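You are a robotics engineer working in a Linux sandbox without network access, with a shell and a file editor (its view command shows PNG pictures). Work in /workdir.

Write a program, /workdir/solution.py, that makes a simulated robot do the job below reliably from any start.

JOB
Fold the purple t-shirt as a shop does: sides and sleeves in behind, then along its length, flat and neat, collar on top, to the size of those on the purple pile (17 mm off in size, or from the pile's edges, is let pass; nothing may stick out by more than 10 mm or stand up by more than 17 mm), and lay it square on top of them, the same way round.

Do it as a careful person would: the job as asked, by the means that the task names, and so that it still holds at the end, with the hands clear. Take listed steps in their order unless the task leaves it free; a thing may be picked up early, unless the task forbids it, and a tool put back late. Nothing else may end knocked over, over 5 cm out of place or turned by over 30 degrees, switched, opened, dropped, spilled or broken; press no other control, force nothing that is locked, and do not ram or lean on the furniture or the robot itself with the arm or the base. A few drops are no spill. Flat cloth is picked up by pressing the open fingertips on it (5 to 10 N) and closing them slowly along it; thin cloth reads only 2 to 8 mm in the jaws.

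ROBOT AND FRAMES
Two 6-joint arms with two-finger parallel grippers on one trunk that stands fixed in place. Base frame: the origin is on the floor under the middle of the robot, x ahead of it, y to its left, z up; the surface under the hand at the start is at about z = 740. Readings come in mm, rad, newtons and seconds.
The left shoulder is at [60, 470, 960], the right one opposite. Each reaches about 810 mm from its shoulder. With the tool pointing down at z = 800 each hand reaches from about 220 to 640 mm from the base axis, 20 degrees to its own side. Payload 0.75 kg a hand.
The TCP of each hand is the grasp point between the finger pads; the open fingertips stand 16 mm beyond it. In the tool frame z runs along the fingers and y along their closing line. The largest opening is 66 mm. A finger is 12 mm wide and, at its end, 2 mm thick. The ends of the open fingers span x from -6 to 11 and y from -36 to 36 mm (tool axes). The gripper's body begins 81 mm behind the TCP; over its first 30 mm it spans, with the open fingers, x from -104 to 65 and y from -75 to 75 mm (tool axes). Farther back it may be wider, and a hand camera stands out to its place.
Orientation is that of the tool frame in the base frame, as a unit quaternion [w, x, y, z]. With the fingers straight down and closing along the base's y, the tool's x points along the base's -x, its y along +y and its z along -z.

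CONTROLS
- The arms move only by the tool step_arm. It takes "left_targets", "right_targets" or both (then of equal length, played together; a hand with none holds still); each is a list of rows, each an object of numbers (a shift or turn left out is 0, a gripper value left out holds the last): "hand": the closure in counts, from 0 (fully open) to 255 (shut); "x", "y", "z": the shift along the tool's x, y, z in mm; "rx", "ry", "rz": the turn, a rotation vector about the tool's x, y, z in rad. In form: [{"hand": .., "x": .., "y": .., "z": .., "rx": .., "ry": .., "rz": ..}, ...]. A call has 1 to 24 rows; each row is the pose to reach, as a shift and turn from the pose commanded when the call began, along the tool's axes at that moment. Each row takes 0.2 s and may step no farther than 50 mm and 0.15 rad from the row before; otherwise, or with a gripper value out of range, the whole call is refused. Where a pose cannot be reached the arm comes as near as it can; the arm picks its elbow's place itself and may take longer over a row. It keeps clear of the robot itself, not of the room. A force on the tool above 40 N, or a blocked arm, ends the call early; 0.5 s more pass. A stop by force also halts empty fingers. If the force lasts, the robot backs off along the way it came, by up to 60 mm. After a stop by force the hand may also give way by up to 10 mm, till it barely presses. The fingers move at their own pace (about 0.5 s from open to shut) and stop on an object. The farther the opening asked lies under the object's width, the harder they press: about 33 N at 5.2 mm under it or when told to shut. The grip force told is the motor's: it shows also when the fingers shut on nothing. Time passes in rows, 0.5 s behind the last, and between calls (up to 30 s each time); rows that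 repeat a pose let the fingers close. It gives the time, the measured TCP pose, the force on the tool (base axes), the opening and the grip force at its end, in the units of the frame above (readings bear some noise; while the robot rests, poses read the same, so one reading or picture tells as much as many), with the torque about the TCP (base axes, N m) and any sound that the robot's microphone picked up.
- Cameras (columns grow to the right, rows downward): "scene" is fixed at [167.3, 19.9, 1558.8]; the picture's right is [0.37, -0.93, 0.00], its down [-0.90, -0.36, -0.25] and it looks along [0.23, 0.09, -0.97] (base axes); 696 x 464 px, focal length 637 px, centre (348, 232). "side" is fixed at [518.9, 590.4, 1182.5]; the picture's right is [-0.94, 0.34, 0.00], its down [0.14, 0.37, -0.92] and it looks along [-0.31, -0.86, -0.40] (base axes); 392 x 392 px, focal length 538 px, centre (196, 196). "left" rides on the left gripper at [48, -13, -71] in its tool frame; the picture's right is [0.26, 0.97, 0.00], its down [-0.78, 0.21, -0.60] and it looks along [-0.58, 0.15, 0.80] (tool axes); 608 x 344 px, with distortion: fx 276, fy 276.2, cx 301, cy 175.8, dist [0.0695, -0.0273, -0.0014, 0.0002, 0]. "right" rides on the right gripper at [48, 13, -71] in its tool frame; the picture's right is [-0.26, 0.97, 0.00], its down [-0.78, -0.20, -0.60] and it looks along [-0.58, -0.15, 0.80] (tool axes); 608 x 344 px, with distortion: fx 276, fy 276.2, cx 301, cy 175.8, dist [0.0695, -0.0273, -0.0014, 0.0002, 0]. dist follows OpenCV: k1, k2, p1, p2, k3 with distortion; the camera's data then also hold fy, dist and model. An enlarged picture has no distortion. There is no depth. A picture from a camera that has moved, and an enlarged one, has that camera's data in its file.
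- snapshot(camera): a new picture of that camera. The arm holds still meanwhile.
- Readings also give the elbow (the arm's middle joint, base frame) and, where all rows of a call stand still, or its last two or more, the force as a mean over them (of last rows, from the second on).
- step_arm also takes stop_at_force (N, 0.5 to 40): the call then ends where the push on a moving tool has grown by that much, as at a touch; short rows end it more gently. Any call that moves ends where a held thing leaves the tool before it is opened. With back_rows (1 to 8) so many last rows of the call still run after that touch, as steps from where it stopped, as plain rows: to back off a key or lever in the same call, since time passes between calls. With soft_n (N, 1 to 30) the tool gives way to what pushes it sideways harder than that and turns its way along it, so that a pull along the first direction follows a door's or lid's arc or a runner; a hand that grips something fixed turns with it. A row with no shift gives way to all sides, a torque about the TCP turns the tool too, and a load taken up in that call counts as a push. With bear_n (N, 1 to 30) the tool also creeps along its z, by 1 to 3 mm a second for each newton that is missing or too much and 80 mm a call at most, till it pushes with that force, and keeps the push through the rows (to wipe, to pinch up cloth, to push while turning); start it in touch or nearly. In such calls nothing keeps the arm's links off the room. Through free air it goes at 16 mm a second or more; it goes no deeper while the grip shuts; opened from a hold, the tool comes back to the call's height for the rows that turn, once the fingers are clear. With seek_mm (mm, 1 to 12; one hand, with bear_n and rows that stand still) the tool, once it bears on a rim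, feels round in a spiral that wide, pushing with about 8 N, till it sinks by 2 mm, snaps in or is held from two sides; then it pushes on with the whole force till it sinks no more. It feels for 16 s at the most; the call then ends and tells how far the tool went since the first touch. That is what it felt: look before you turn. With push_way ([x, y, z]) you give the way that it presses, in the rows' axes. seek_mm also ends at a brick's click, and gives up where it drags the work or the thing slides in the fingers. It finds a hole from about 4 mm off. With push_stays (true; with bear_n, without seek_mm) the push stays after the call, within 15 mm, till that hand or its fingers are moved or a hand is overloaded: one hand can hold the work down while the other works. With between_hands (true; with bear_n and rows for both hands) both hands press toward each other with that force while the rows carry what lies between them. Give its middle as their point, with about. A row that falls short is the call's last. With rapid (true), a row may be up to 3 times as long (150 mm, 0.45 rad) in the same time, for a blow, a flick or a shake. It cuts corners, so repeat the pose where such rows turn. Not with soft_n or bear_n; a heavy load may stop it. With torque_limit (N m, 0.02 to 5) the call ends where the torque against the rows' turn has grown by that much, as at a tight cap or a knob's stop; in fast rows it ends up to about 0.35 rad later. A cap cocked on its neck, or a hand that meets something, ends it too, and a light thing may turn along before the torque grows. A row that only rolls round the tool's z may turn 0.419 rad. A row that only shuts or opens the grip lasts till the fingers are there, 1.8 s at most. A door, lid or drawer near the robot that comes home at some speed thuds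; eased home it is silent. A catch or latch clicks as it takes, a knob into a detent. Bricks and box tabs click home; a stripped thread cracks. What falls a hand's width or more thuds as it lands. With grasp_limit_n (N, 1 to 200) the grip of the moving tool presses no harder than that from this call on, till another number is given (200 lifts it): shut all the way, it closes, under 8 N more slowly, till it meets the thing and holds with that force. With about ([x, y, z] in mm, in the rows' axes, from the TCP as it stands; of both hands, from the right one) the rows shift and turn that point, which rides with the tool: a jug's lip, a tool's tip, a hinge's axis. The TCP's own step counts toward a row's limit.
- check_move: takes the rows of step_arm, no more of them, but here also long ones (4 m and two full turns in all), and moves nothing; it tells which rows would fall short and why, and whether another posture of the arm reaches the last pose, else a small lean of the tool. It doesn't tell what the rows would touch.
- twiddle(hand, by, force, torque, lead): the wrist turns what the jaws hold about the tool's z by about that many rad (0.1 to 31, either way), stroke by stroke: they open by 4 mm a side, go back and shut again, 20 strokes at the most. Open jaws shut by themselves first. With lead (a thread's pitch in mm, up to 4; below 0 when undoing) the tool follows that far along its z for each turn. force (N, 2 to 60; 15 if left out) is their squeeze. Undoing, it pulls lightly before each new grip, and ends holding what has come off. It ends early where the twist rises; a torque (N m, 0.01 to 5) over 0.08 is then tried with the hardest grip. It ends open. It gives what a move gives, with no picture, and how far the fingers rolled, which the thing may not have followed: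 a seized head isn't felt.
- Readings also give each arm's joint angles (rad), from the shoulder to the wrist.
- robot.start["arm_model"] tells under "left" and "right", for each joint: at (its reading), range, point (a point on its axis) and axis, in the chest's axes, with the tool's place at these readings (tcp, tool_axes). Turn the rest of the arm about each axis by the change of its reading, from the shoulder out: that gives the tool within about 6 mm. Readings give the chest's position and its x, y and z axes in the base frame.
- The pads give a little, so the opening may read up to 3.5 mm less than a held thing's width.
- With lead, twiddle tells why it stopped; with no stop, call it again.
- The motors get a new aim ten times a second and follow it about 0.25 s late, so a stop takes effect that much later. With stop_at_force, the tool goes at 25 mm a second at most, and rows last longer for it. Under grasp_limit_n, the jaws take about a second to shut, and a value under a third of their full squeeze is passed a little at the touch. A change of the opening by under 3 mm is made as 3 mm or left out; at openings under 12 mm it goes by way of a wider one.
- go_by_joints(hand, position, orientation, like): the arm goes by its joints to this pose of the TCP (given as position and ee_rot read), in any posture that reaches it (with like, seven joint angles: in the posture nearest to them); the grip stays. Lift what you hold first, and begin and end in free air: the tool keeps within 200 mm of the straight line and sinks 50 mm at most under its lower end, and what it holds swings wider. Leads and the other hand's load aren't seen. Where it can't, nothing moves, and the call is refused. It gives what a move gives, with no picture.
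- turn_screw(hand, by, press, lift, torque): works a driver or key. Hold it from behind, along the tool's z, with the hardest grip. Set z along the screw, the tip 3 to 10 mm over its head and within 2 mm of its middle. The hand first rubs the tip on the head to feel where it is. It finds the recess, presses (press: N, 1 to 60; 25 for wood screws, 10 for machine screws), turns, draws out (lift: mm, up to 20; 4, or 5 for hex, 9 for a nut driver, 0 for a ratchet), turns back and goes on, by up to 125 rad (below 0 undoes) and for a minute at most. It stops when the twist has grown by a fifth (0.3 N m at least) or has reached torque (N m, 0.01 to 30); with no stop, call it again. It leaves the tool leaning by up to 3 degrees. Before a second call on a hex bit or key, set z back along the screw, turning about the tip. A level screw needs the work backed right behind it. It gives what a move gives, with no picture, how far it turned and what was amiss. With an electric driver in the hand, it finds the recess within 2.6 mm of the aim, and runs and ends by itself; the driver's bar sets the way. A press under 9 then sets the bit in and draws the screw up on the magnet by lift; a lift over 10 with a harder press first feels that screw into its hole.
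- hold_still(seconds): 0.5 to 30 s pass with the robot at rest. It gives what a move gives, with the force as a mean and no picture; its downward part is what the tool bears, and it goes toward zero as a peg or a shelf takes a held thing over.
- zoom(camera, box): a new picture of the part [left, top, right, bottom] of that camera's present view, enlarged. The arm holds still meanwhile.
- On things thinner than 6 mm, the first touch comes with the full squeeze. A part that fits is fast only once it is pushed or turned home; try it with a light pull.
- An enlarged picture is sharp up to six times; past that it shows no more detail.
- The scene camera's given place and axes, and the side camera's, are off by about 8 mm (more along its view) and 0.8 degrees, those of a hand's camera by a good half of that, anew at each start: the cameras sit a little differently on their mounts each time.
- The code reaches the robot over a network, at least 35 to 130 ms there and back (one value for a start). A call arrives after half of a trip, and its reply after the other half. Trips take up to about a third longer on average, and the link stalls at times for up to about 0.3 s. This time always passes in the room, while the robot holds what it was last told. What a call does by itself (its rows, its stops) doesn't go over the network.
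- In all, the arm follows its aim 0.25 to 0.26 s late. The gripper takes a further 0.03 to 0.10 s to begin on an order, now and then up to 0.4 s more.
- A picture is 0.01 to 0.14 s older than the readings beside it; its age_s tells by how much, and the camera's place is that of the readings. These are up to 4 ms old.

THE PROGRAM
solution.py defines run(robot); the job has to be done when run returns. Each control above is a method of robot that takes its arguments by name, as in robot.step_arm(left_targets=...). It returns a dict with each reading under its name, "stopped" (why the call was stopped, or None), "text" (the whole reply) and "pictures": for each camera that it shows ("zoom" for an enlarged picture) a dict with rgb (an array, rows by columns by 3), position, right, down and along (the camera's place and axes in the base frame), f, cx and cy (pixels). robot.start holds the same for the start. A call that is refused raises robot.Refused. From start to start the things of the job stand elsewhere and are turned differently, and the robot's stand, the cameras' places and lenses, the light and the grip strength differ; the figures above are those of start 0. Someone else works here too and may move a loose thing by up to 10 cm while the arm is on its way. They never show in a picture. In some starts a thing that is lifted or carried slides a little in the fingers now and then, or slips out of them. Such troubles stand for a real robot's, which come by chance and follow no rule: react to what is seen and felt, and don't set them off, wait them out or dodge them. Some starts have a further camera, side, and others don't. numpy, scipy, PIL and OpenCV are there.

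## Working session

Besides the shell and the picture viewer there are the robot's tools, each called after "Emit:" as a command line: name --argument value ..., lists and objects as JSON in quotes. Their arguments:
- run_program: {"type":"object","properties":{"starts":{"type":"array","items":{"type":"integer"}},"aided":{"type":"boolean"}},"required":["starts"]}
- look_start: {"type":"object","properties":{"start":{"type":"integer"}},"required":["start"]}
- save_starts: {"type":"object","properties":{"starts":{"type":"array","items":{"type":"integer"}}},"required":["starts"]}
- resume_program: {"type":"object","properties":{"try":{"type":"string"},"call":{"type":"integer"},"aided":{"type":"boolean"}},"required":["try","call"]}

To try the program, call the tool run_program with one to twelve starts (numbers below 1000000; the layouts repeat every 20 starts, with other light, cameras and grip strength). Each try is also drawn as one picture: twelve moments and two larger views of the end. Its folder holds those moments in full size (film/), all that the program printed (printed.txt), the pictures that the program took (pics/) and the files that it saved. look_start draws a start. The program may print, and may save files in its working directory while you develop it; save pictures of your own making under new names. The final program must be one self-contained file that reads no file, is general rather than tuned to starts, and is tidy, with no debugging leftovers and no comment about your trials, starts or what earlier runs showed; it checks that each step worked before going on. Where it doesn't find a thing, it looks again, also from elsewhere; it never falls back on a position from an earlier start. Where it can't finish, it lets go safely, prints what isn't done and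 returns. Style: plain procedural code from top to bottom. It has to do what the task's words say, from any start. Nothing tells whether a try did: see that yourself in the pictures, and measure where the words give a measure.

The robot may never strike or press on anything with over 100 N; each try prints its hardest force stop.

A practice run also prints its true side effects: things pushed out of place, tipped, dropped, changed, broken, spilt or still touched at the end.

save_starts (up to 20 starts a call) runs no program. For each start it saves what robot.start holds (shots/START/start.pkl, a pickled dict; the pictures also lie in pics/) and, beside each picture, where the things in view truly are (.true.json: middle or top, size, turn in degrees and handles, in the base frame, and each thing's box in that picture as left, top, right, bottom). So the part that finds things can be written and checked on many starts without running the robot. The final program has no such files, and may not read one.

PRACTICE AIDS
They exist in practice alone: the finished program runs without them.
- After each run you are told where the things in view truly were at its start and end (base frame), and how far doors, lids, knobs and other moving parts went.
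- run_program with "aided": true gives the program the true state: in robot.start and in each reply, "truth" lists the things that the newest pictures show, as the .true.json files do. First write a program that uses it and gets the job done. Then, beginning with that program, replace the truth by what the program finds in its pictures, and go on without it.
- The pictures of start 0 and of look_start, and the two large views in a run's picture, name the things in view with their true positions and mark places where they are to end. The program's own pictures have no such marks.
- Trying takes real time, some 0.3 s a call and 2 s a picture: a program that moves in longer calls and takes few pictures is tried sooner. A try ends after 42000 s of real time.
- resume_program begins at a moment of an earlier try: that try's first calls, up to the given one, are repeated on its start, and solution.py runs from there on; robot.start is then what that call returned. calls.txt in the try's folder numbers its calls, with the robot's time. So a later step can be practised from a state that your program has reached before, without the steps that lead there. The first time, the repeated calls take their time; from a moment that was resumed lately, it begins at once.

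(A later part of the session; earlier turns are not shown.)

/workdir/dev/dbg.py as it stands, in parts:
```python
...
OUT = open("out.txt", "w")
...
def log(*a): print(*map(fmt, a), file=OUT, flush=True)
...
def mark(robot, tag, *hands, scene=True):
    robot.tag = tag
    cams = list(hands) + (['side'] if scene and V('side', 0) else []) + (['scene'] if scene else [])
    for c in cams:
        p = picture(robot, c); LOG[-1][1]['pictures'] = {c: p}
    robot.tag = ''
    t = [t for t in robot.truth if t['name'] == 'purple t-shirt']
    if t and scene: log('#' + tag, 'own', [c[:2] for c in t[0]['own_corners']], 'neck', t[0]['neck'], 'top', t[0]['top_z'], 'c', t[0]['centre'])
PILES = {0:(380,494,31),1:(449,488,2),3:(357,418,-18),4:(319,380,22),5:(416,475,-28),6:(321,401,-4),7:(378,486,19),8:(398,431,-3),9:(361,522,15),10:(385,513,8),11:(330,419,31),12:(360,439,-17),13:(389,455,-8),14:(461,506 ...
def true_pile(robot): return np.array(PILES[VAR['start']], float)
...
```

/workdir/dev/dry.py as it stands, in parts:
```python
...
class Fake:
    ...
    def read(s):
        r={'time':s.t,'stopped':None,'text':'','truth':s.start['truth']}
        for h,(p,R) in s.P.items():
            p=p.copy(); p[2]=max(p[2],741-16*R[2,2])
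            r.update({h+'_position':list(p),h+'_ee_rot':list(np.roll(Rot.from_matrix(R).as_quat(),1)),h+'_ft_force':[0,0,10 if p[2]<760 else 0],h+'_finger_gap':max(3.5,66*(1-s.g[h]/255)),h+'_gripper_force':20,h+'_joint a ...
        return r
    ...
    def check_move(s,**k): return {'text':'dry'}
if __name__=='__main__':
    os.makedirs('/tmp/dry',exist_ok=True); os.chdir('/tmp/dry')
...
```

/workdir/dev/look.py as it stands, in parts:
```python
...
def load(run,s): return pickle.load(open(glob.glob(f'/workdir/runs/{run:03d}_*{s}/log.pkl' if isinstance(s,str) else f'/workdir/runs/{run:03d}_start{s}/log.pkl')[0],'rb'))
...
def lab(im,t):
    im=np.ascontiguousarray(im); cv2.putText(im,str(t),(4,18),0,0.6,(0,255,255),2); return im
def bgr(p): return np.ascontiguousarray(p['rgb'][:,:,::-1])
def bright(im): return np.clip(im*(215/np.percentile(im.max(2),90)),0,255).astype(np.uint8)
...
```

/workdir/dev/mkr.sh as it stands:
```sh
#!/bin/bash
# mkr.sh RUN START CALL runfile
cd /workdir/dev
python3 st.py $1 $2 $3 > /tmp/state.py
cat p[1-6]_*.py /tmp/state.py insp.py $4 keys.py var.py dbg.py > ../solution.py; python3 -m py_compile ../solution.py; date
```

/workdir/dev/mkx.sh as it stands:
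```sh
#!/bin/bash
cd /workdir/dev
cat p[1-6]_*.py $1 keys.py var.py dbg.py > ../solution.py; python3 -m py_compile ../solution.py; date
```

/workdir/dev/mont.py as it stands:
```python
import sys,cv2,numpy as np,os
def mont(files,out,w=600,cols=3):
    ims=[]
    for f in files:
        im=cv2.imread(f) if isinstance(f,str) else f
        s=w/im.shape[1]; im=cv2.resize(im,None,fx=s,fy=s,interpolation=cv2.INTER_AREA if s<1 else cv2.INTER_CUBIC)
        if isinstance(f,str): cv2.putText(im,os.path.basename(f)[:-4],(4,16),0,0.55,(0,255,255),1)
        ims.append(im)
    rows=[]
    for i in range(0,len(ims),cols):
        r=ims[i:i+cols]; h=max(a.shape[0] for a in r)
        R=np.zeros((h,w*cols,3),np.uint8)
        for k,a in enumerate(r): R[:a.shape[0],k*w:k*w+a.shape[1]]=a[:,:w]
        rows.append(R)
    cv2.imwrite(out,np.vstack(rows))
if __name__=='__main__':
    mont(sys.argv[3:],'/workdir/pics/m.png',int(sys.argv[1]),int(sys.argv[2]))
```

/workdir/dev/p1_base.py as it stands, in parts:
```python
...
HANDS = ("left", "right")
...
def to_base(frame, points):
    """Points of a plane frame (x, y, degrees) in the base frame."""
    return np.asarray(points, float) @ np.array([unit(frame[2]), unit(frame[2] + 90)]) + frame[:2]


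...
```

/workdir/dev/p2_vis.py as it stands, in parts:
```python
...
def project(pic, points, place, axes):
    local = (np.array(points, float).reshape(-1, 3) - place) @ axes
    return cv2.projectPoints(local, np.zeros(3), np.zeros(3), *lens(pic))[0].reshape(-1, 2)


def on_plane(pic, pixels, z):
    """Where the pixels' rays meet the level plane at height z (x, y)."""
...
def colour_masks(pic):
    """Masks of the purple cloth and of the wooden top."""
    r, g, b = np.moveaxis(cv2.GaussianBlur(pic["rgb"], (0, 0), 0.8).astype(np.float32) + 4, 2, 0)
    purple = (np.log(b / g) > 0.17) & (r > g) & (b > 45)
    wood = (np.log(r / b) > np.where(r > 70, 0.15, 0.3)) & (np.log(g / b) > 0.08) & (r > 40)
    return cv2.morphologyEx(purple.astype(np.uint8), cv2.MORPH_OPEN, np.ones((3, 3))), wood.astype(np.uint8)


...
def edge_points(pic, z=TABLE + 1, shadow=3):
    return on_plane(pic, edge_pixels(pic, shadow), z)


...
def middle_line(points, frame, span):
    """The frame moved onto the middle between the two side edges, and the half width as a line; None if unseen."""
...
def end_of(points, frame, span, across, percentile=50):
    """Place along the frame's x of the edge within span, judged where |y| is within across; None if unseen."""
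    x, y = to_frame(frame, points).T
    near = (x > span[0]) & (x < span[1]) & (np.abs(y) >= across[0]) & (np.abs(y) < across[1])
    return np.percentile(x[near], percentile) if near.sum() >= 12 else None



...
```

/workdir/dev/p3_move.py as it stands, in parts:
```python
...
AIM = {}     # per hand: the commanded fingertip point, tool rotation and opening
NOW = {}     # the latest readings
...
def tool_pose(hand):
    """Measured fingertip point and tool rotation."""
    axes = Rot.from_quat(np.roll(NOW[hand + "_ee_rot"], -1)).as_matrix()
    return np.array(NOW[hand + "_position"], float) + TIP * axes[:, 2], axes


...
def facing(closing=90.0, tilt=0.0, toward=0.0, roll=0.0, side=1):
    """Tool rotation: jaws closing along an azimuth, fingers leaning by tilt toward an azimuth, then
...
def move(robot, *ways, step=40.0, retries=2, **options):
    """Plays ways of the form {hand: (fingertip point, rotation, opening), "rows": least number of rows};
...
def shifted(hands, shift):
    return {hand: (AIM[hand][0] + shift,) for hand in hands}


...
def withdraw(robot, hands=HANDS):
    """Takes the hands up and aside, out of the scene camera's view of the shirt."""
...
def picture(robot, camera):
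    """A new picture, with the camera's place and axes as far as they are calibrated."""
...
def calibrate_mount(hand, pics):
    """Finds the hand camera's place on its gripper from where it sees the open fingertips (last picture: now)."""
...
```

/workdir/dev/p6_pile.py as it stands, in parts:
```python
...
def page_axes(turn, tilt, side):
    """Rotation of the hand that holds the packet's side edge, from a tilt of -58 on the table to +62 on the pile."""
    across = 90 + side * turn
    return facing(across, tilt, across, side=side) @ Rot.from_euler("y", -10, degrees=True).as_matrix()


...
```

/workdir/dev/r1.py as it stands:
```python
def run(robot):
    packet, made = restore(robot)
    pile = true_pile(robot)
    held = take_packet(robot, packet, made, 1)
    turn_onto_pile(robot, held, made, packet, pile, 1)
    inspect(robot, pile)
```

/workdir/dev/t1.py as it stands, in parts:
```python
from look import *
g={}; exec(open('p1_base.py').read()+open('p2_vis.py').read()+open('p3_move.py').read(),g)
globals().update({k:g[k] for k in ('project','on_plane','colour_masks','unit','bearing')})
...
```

```bash
cd /workdir/dev; grep -E '^(error|scoop|held|inspect)|SHORT|STOP|turn_onto' ../runs/023_start7/out.txt; python3 vi.py 23:7
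```

```text
error [4.9, 6.3] [377.9, 122.2, 746.0]
scoop [-3.4, 5.3] 747.9
held [7.4, 38.9] [213.8, 185.2] 7.8
  t=108.9 _run_code>turn_onto_pile | l [395.8, 449.4, 798.5] e=[-1.8, -2.3, -0.5] F=[-8, 5, 4] g=7.5
  t=109.6 turn_onto_pile>make_up | l [396.8, 449.4, 797.4] e=[-2.6, -4.5, -0.1] F=[-6, 4, 5] g=7.5
  t=110.8 turn_onto_pile>draw_out | l [396.2, 455.7, 801.9] e=[-1.2, -4.0, -7.0] F=[8, -5, -9] g=32.5
  t=113.2 turn_onto_pile>draw_out | l [409.3, 366.2, 859.9] e=[-0.9, 0.7, -9.0] F=[0, -2, -7] g=32.5
23:7 own [[106, 95], [102, -41], [34, 49], [26, -47]] [788, 796, 787, 798] neck [102.  13.] 789.0 top 819.0 corners [[97, 110], [-98, 84], [-93, -93], [93, -86]]
```

View /workdir/pics/m.png

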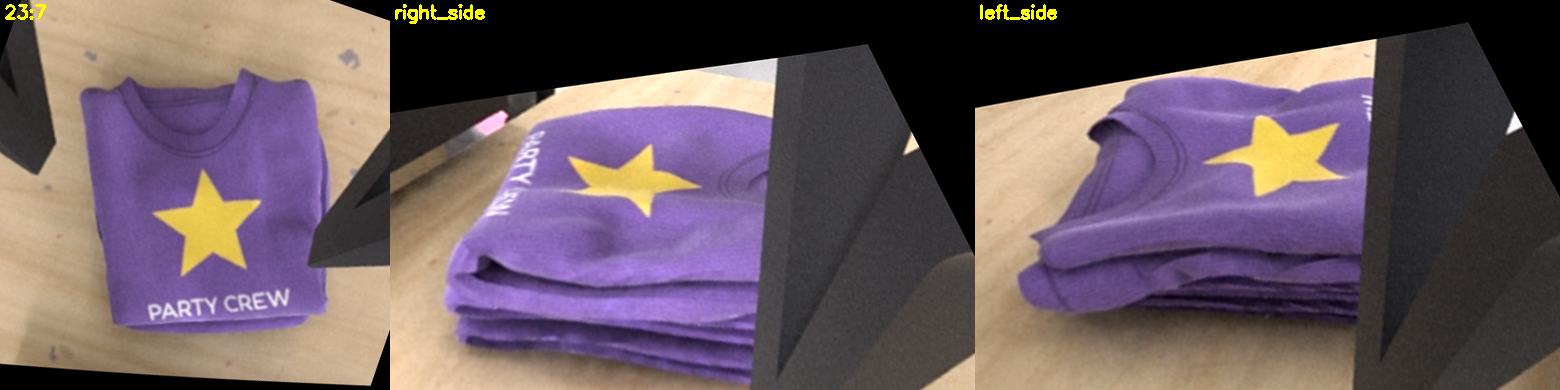

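```bash
cd /workdir/dev
cat > x3.py <<'EOF'
def run(robot):
    NOW.update(robot.start)
    for hand in HANDS:
        AIM[hand] = [*tool_pose(hand), 66]
    pics = [robot.start["pictures"]["left"]]
    withdraw(robot); pics.append(picture(robot, "left"))
    mark(robot, "scene0")
    move(robot, {"left": ([340, 455, 1060], facing(90, 22, 180))}); pics.append(picture(robot, "left"))
    calibrate_mount("left", pics)
    mark(robot, "search", "left", scene=False)
    t = [t for t in robot.truth if t["name"] == "folded purple t-shirt"]
    t = max(t, key=lambda t: t["centre"][2])
    pile = np.array([*t["centre"][:2], t["yaw"] + 90]); log("pile", pile, t["size"])
    move(robot, {"left": ([*(pile[:2] - [30, 0]), 990], facing(75, 25, 180))}); mark(robot, "top", "left", scene=False)
    move(robot, {"left": ([*(pile[:2] - [30, 0]), 930], facing(75, 25, 180))}); mark(robot, "top", "left", scene=False)
    axes = page_axes(pile[2], 62, 1)
    for local, z, opening in (([0, -70], 890, 0), ([-45, -90], 870, 0), ([45, -90], 870, 0), ([0, -60], 840, 0), ([0, -45], 805, 0), ([0, -70], 850, 66)):
        move(robot, {"left": ([*to_base(pile, local), z], axes, opening)}, {"rows": 1}); mark(robot, "lay", "left", scene=z == 805)
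    move(robot, shifted(["left"], [0, 0, 60]))
EOF
./mkx.sh x3.py
```

```text
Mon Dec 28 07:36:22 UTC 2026
```

Emit:
run_program --starts '[0,2,5,6,14,17,19,7]' --aided true

```text
start 0: the program ran to its end; ended at 17 s after 26 calls; force stops 0; side effects: none; picture: runs/024_start0/film.png
truly, at the start (base frame, mm): purple t-shirt middle [431.0, 20.0, 742.0], its own corners (two of the hem, then the upper outer ends) [[200.0, -147.0, 742.0], [200.0, 186.0, 742.0], [546.0, 272.0, 743.0], [546.0, -232.0, 743.0]], the middle of its top edge [634.0, 20.0, 742.0], 100% lying open; folded purple t-shirt middle [380.0, 494.0, 771.0], turned -59.0 degrees; folded purple t-shirt middle [392.0, 489.0, 750.0], turned -62.0 degrees
truly, at the end (base frame, mm): purple t-shirt middle [431.0, 20.0, 742.0], its own corners (two of the hem, then the upper outer ends) [[200.0, -147.0, 742.0], [200.0, 186.0, 742.0], [546.0, 272.0, 743.0], [546.0, -232.0, 743.0]], the middle of its top edge [634.0, 20.0, 742.0], 100% lying open; folded purple t-shirt middle [380.0, 494.0, 771.0], turned -59.0 degrees; folded purple t-shirt middle [392.0, 489.0, 750.0], turned -62.0 degrees; confetti tube middle [570.0, -474.0, 845.0], turned -95.0 degrees

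start 2: the program ran to its end; ended at 17 s after 24 calls; force stops 0; side effects: none; picture: runs/024_start2/film.png
truly, at the start (base frame, mm): purple t-shirt middle [431.0, 20.0, 742.0], its own corners (two of the hem, then the upper outer ends) [[200.0, -147.0, 742.0], [200.0, 186.0, 742.0], [546.0, 272.0, 743.0], [546.0, -232.0, 743.0]], the middle of its top edge [634.0, 20.0, 742.0], 100% lying open
truly, at the end (base frame, mm): purple t-shirt middle [431.0, 20.0, 742.0], its own corners (two of the hem, then the upper outer ends) [[200.0, -147.0, 742.0], [200.0, 186.0, 742.0], [546.0, 272.0, 743.0], [546.0, -232.0, 743.0]], the middle of its top edge [634.0, 20.0, 742.0], 100% lying open; folded purple t-shirt middle [455.0, 488.0, 771.0], turned -69.0 degrees; folded purple t-shirt middle [468.0, 486.0, 750.0], turned -71.0 degrees; confetti tube middle [570.0, -474.0, 845.0], turned -95.0 degrees

start 5: the program ran to its end; ended at 17 s after 24 calls; force stops 0; side effects: none; picture: runs/024_start5/film.png
truly, at the start (base frame, mm): purple t-shirt middle [431.0, 20.0, 742.0], its own corners (two of the hem, then the upper outer ends) [[200.0, -147.0, 742.0], [200.0, 186.0, 742.0], [546.0, 272.0, 743.0], [546.0, -232.0, 743.0]], the middle of its top edge [634.0, 20.0, 742.0], 100% lying open; folded purple t-shirt middle [416.0, 475.0, 771.0], turned -118.0 degrees; folded purple t-shirt middle [420.0, 468.0, 750.0], turned -121.0 degrees
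truly, at the end (base frame, mm): purple t-shirt middle [431.0, 20.0, 742.0], its own corners (two of the hem, then the upper outer ends) [[200.0, -147.0, 742.0], [200.0, 186.0, 742.0], [546.0, 272.0, 743.0], [546.0, -232.0, 743.0]], the middle of its top edge [634.0, 20.0, 742.0], 100% lying open; folded purple t-shirt middle [416.0, 475.0, 771.0], turned -118.0 degrees; folded purple t-shirt middle [420.0, 468.0, 750.0], turned -121.0 degrees; confetti tube middle [570.0, -474.0, 845.0], turned -95.0 degrees; bubble tub middle [568.0, -467.0, 1172.0], turned -89.0 degrees; confetti tube middle [575.0, -557.0, 845.0], turned -88.0 degrees

start 6: the program ran to its end; ended at 17 s after 26 calls; force stops 0; side effects: none; picture: runs/024_start6/film.png
truly, at the start (base frame, mm): purple t-shirt middle [431.0, 20.0, 742.0], its own corners (two of the hem, then the upper outer ends) [[200.0, -147.0, 742.0], [200.0, 186.0, 742.0], [546.0, 272.0, 743.0], [546.0, -232.0, 743.0]], the middle of its top edge [634.0, 20.0, 742.0], 100% lying open; folded purple t-shirt middle [321.0, 401.0, 771.0], turned -94.0 degrees; folded purple t-shirt middle [331.0, 388.0, 750.0], turned -97.0 degrees; confetti tube middle [570.0, -474.0, 845.0], turned -95.0 degrees
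truly, at the end (base frame, mm): purple t-shirt middle [431.0, 20.0, 742.0], its own corners (two of the hem, then the upper outer ends) [[200.0, -147.0, 742.0], [200.0, 186.0, 742.0], [546.0, 272.0, 743.0], [546.0, -232.0, 743.0]], the middle of its top edge [634.0, 20.0, 742.0], 100% lying open; folded purple t-shirt middle [321.0, 401.0, 771.0], turned -94.0 degrees; folded purple t-shirt middle [331.0, 388.0, 750.0], turned -97.0 degrees; confetti tube middle [570.0, -474.0, 845.0], turned -95.0 degrees; confetti tube middle [575.0, -557.0, 845.0], turned -88.0 degrees

start 14: the program ran to its end; ended at 16 s after 24 calls; force stops 0; side effects: none; picture: runs/024_start14/film.png
truly, at the start (base frame, mm): purple t-shirt middle [431.0, 20.0, 742.0], its own corners (two of the hem, then the upper outer ends) [[200.0, -147.0, 742.0], [200.0, 186.0, 742.0], [546.0, 272.0, 743.0], [546.0, -232.0, 743.0]], the middle of its top edge [634.0, 20.0, 742.0], 100% lying open; folded purple t-shirt middle [461.0, 506.0, 771.0], turned -72.0 degrees; folded purple t-shirt middle [474.0, 506.0, 750.0], turned -75.0 degrees; confetti tube middle [570.0, -474.0, 845.0], turned -95.0 degrees
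truly, at the end (base frame, mm): purple t-shirt middle [431.0, 20.0, 742.0], its own corners (two of the hem, then the upper outer ends) [[200.0, -147.0, 742.0], [200.0, 186.0, 742.0], [546.0, 272.0, 743.0], [546.0, -232.0, 743.0]], the middle of its top edge [634.0, 20.0, 742.0], 100% lying open; folded purple t-shirt middle [462.0, 504.0, 771.0], turned -72.0 degrees; folded purple t-shirt middle [474.0, 505.0, 750.0], turned -75.0 degrees; confetti tube middle [570.0, -474.0, 845.0], turned -95.0 degrees; confetti tube middle [575.0, -557.0, 845.0], turned -88.0 degrees

start 17: the program ran to its end; ended at 18 s after 24 calls; force stops 0; side effects: none; picture: runs/024_start17/film.png
truly, at the start (base frame, mm): purple t-shirt middle [431.0, 20.0, 742.0], its own corners (two of the hem, then the upper outer ends) [[200.0, -147.0, 742.0], [200.0, 186.0, 742.0], [546.0, 272.0, 743.0], [546.0, -232.0, 743.0]], the middle of its top edge [634.0, 20.0, 742.0], 100% lying open; confetti tube middle [570.0, -474.0, 845.0], turned -95.0 degrees; bubble tub middle [568.0, -467.0, 1172.0], turned -89.0 degrees; folded purple t-shirt middle [306.0, 505.0, 771.0], turned -95.0 degrees; confetti tube middle [575.0, -557.0, 845.0], turned -88.0 degrees; folded purple t-shirt middle [316.0, 492.0, 750.0], turned -97.0 degrees
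truly, at the end (base frame, mm): purple t-shirt middle [431.0, 20.0, 742.0], its own corners (two of the hem, then the upper outer ends) [[200.0, -147.0, 742.0], [200.0, 186.0, 742.0], [546.0, 272.0, 743.0], [546.0, -232.0, 743.0]], the middle of its top edge [634.0, 20.0, 742.0], 100% lying open; folded purple t-shirt middle [306.0, 505.0, 771.0], turned -95.0 degrees; folded purple t-shirt middle [316.0, 492.0, 750.0], turned -97.0 degrees; confetti tube middle [570.0, -474.0, 845.0], turned -95.0 degrees; bubble tub middle [568.0, -467.0, 1172.0], turned -89.0 degrees; confetti tube middle [575.0, -557.0, 845.0], turned -88.0 degrees

start 19: the program ran to its end; ended at 18 s after 24 calls; force stops 0; side effects: none; picture: runs/024_start19/film.png
truly, at the start (base frame, mm): purple t-shirt middle [431.0, 20.0, 742.0], its own corners (two of the hem, then the upper outer ends) [[200.0, -147.0, 742.0], [200.0, 186.0, 742.0], [546.0, 272.0, 743.0], [546.0, -232.0, 743.0]], the middle of its top edge [634.0, 20.0, 742.0], 100% lying open
truly, at the end (base frame, mm): purple t-shirt middle [431.0, 20.0, 742.0], its own corners (two of the hem, then the upper outer ends) [[200.0, -147.0, 742.0], [200.0, 186.0, 742.0], [546.0, 272.0, 743.0], [546.0, -232.0, 743.0]], the middle of its top edge [634.0, 20.0, 742.0], 100% lying open; folded purple t-shirt middle [457.0, 440.0, 771.0], turned -75.0 degrees; folded purple t-shirt middle [470.0, 441.0, 750.0], turned -77.0 degrees; confetti tube middle [570.0, -474.0, 845.0], turned -95.0 degrees; confetti tube middle [575.0, -557.0, 845.0], turned -88.0 degrees

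start 7: the program ran to its end; ended at 16 s after 26 calls; force stops 0; side effects: none; picture: runs/024_start7/film.png
truly, at the start (base frame, mm): purple t-shirt middle [431.0, 20.0, 742.0], its own corners (two of the hem, then the upper outer ends) [[200.0, -147.0, 742.0], [200.0, 186.0, 742.0], [546.0, 272.0, 743.0], [546.0, -232.0, 743.0]], the middle of its top edge [634.0, 20.0, 742.0], 100% lying open; confetti tube middle [570.0, -474.0, 845.0], turned -95.0 degrees; folded purple t-shirt middle [378.0, 486.0, 771.0], turned -71.0 degrees
truly, at the end (base frame, mm): purple t-shirt middle [431.0, 20.0, 742.0], its own corners (two of the hem, then the upper outer ends) [[200.0, -147.0, 742.0], [200.0, 186.0, 742.0], [546.0, 272.0, 743.0], [546.0, -232.0, 743.0]], the middle of its top edge [634.0, 20.0, 742.0], 100% lying open; folded purple t-shirt middle [378.0, 486.0, 771.0], turned -71.0 degrees; folded purple t-shirt middle [391.0, 485.0, 750.0], turned -73.0 degrees; confetti tube middle [570.0, -474.0, 845.0], turned -95.0 degrees
```

```bash
cd /workdir/dev; sed -i 's/PILES = {0:/PILES = {2:(455,488,21),19:(457,440,15),0:/' dbg.py; cat > t2.py <<'EOF'
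from look import *
ims=[]
for s in (0,14):
    L=load(24,s)
    for p in pics(L,'search','left')+pics(L,'top','left')+pics(L,'lay','left'): ims.append(lab(bgr(p),s))
mont(ims[:9]+ims[9:12],'../pics/m.png',520,3)
EOF
python3 t2.py
```

```text
(no output)
```

View /workdir/pics/m.png

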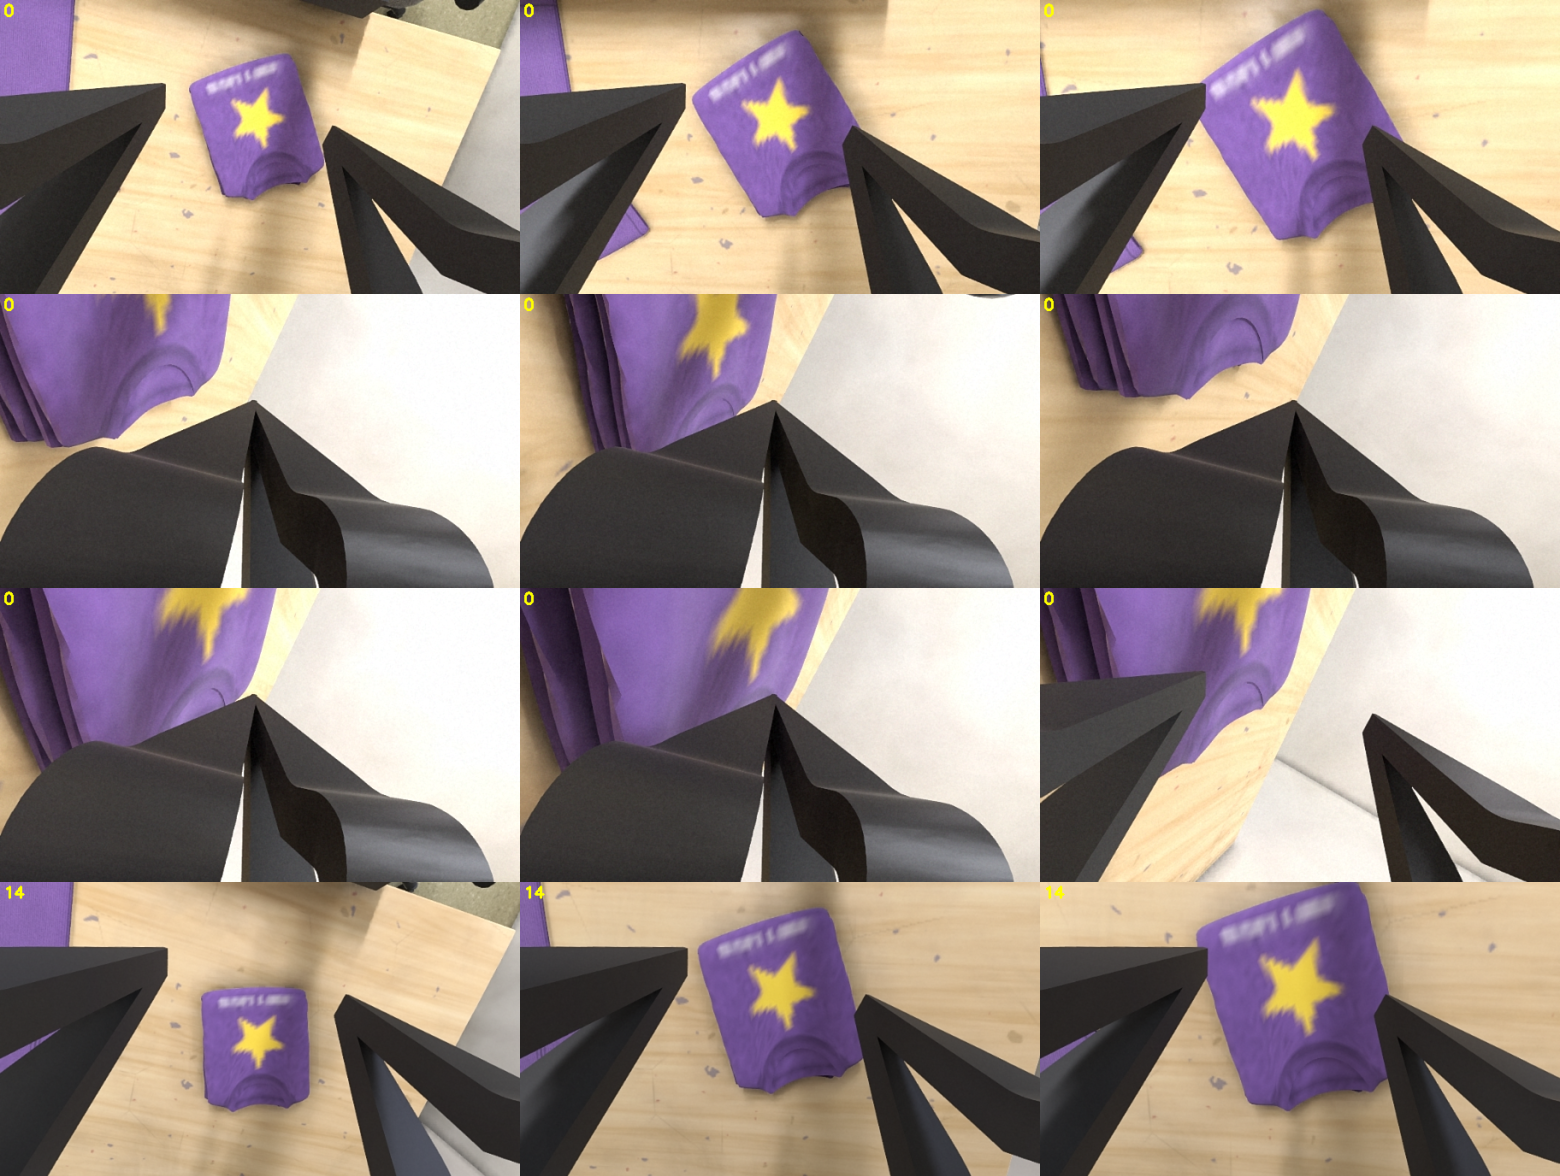

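```bash
cd /workdir/dev; cat > t2.py <<'EOF'
from look import *
exec(open('p1_base.py').read())
exec(open('dbg.py').read().split('def true_pile')[0].split('PILES')[-1].join(['PILES','']))
ims=[]
for s in (0,2,5,6,14,17,19,7):
    L=load(24,s); c=np.array(PILES[s],float)
    p=pics(L,'search','left')[0]
    u,v=np.meshgrid(np.arange(-195,195),np.arange(-195,195)); loc=np.c_[-v.ravel(),-u.ravel()]*0.85
    W=np.c_[to_base(c,loc),np.full(len(loc),776)]
    uv=project(p,W,p['place'],p['axes']).reshape(*u.shape,2).astype(np.float32)
    im=bright(np.ascontiguousarray(cv2.remap(p['rgb'],uv[...,0],uv[...,1],cv2.INTER_CUBIC)[:,:,::-1]))
    cv2.rectangle(im,(195-111,195-135),(195+111,195+135),(0,0,255),1)
    ims.append(lab(im,s))
mont(ims,'../pics/m.png',390,4)
EOF
python3 t2.py
```

```text
(no output)
```

View /workdir/pics/m.png

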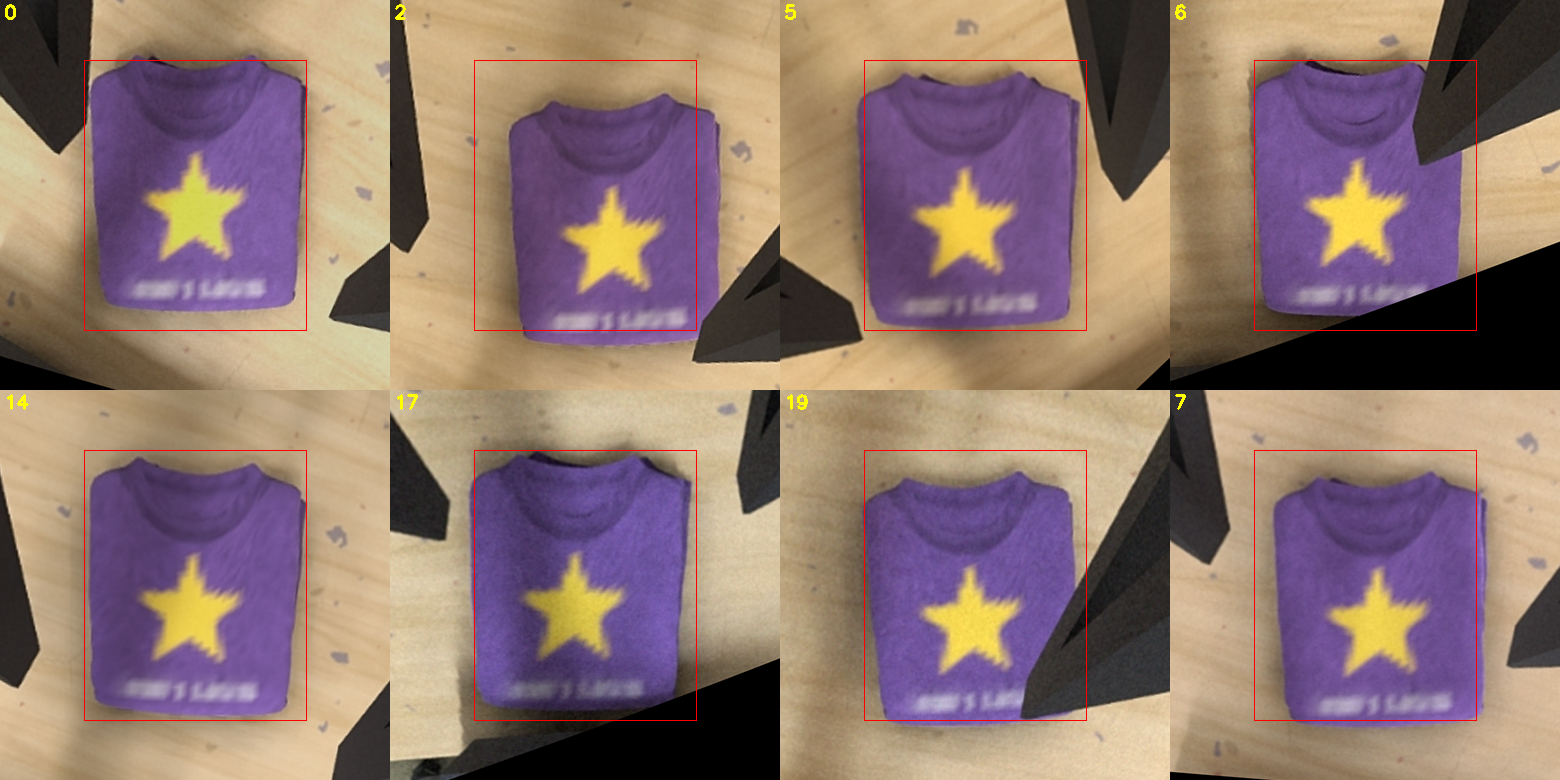

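```bash
cd /workdir/dev; cat > t2.py <<'EOF'
from look import *
exec(open('p1_base.py').read())
exec(open('dbg.py').read().split('def true_pile')[0].split('PILES')[-1].join(['PILES','']))
ims=[]
for s in (3,4,6,16):
  for tag in ('fold_length','after'):
    try: L=load(19 if s!=16 else 18,s)
    except: continue
    c=np.array(PILES[s],float); best=None
    if tag=='after': P=pics(L,'before','left')
    else: P=[r['pictures']['scene'] for t,r,_ in L if 'scene' in r.get('pictures',{}) and t in ('dragged','fixed','drawn','apex','hem_laid')]
    u,v=np.meshgrid(np.arange(-195,195),np.arange(-195,195)); loc=np.c_[-v.ravel(),-u.ravel()]*0.85
    W=np.c_[to_base(c,loc),np.full(len(loc),776)]
    for p in P:
        uv=project(p,W,p['place'],p['axes']).reshape(*u.shape,2).astype(np.float32)
        im=np.ascontiguousarray(cv2.remap(p['rgb'],uv[...,0],uv[...,1],cv2.INTER_CUBIC)[:,:,::-1])
        sc=(im[...,0].astype(int)-im[...,1]>20).sum()
        if best is None or sc>best[0]: best=(sc,im)
    if best is None: continue
    im=bright(best[1]); cv2.rectangle(im,(195-111,195-135),(195+111,195+135),(0,0,255),1)
    ims.append(lab(im,f'{s} {tag}'))
mont(ims,'../pics/m.png',390,4)
EOF
python3 t2.py
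```

```text
(no output)
```

View /workdir/pics/m.png

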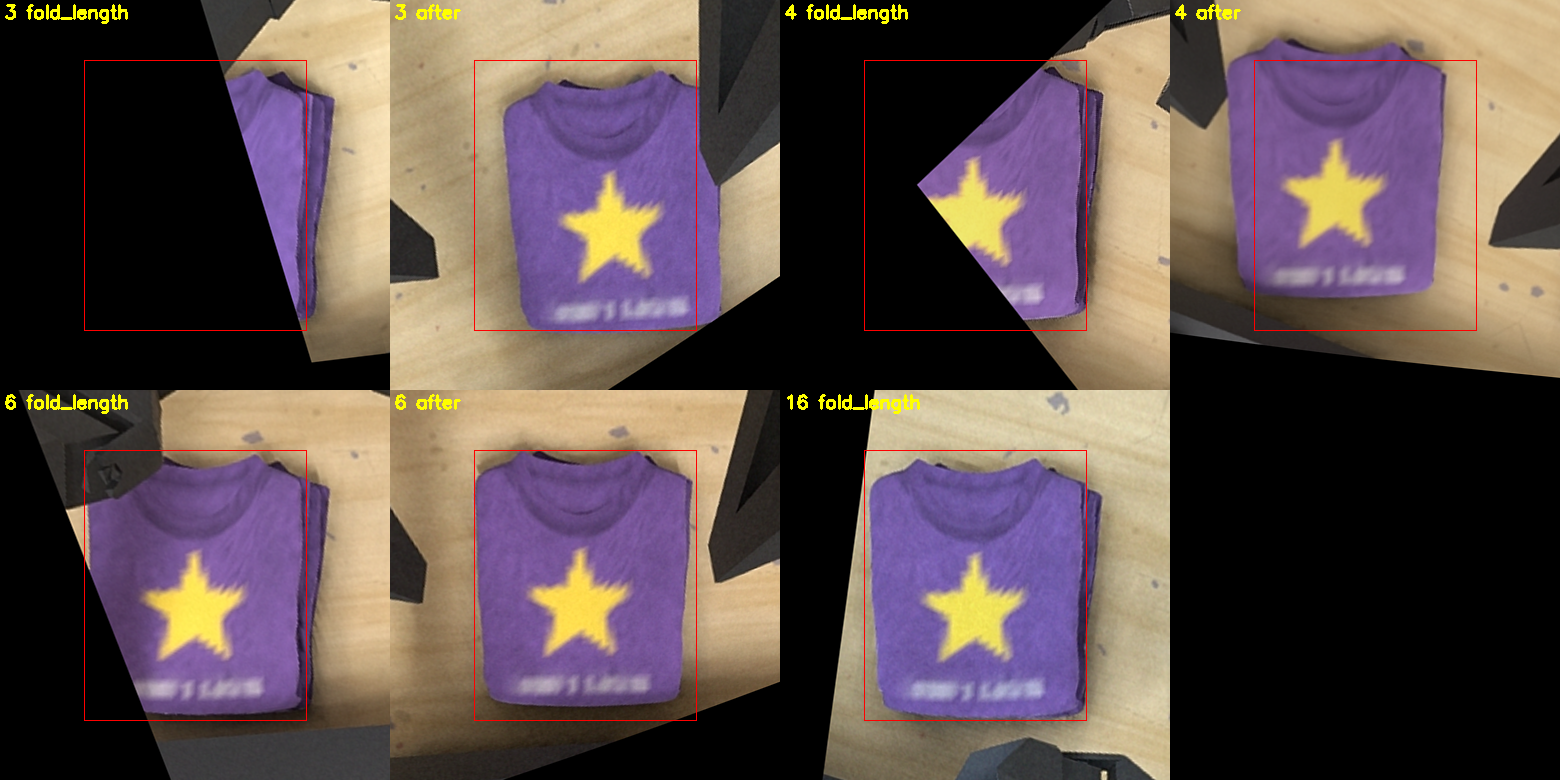

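```bash
cd /workdir/dev
cat > t3.py <<'EOF'
from look import *
exec(open('p1_base.py').read()); exec(open('p2_vis.py').read())
exec(open('dbg.py').read().split('def true_pile')[0].split('PILES')[-1].join(['PILES','']))
from scipy.spatial import cKDTree
def log(*a): pass
PILE_TOP=782.
def border_pixels(pic, outer):
    purple, wood = colour_masks(pic)
    cs,h = cv2.findContours(purple, cv2.RETR_CCOMP, cv2.CHAIN_APPROX_NONE)
    px=np.vstack([c.reshape(-1,2) for c in cs if cv2.contourArea(c)>150])
    inside = np.all((px > 2) & (px < np.array(purple.shape[::-1]) - 3), axis=1)
    return px[inside & (cv2.dilate(wood, np.ones((5,5)))[px[:, 1], px[:, 0]] > 0)]
def measure(points, frame):
    for _ in range(2):
        seen = middle_line(points, frame, (-85, 70))
        if seen is None: return None
        frame, half = seen
        fold, far = end_of(points, frame, (-150,-85), (0,65), 35), end_of(points, frame, (70,150), (0,85), 95)
        frame=np.r_[to_base(frame,[(fold+far)/2,0]),frame[2]]
    return frame, np.array([far-fold, 2*np.polyval(half,(fold+far)/2)]),half
def coarse(pic):
    pts=on_plane(pic,np.argwhere(colour_masks(pic)[0])[::3,::-1],776); pts=pts[pts[:,1]>280]
    mid=np.median(pts,0); pts=pts[np.linalg.norm(pts-mid,axis=1)<165]
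    c,sz,a=cv2.minAreaRect(pts.astype(np.float32)); 
    return np.r_[c,(a+45)%90-45],sz
if __name__=='__main__':
  ims=[]
  for s in (0,2,5,6,14,17,19,7):
    L=load(24,s); c=np.array(PILES[s],float)
    o=f'{s:2d}'
    for p in pics(L,'search','left')+pics(L,'top','left'):
        f,sz=coarse(p); m=measure(edge_points(p,774),f)
        o+=f' | {np.round(f-c)} '+('None' if m is None else f'{np.round(m[0]-c,1)} {np.round(m[1])}')
    print(o)
EOF
python3 t3.py
```

```text
 0 | [9. 3. 1.] [9.6 3.5 0.2] [215. 175.] | [ 8.  6. -1.] [8.3 5.1 0.4] [214. 174.] | [6. 3. 1.] [ 6.4  3.7 -0.1] [213. 173.]
 2 | [-11. -33.   2.] [-10.7 -32.5   1.7] [209. 173.] | [ -4. -27.   3.] [ -3.9 -26.9   3.1] [214. 176.] | [ -3. -22.   4.] [ -3.1 -22.3   4.5] [215. 178.]
 5 | [-2.  6.  1.] [-0.8  7.6  0.7] [214. 178.] | [2. 7. 1.] [1.5 6.4 1.4] [213. 175.] | [1. 6. 1.] [0.9 5.5 1.7] [213. 175.]
 6 | [6. 5. 2.] [5.4 5.2 0.5] [215. 173.] | [ 4.  3. -0.] [4.8 2.  0.2] [215. 175.] | [ 3.  3. -1.] [3.1 1.5 0.5] [214. 174.]
14 | [-4.  2. -3.] [-2.5  0.8 -2.5] [214. 175.] | [-3.  4. -3.] [-2.6  3.6 -1.6] [214. 175.] | [-3.  2. -3.] [-1.8  2.8 -1.3] [215. 175.]
17 | [ 3.  4. -0.] [ 2.6  6.6 -1. ] [216. 179.] | [ 1.  7. -1.] [ 2.6  6.2 -0.3] [213. 176.] | [ 1.  8. -2.] [2.  5.4 0. ] [213. 176.]
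19 | [-13.  -1.   4.] [-12.   -2.    4.8] [212. 174.] | [-9. -3.  3.] [-8.3 -3.1  4.1] [215. 176.] | [-7. -3.  4.] [-6.2 -2.8  4.6] [215. 177.]
 7 | [ -8. -19.   3.] [ -7.9 -17.4   1.5] [213. 175.] | [ -5. -15.   3.] [ -4.5 -15.2   3.2] [214. 176.] | [ -4. -12.   4.] [ -4.  -12.2   4.4] [214. 176.]
```

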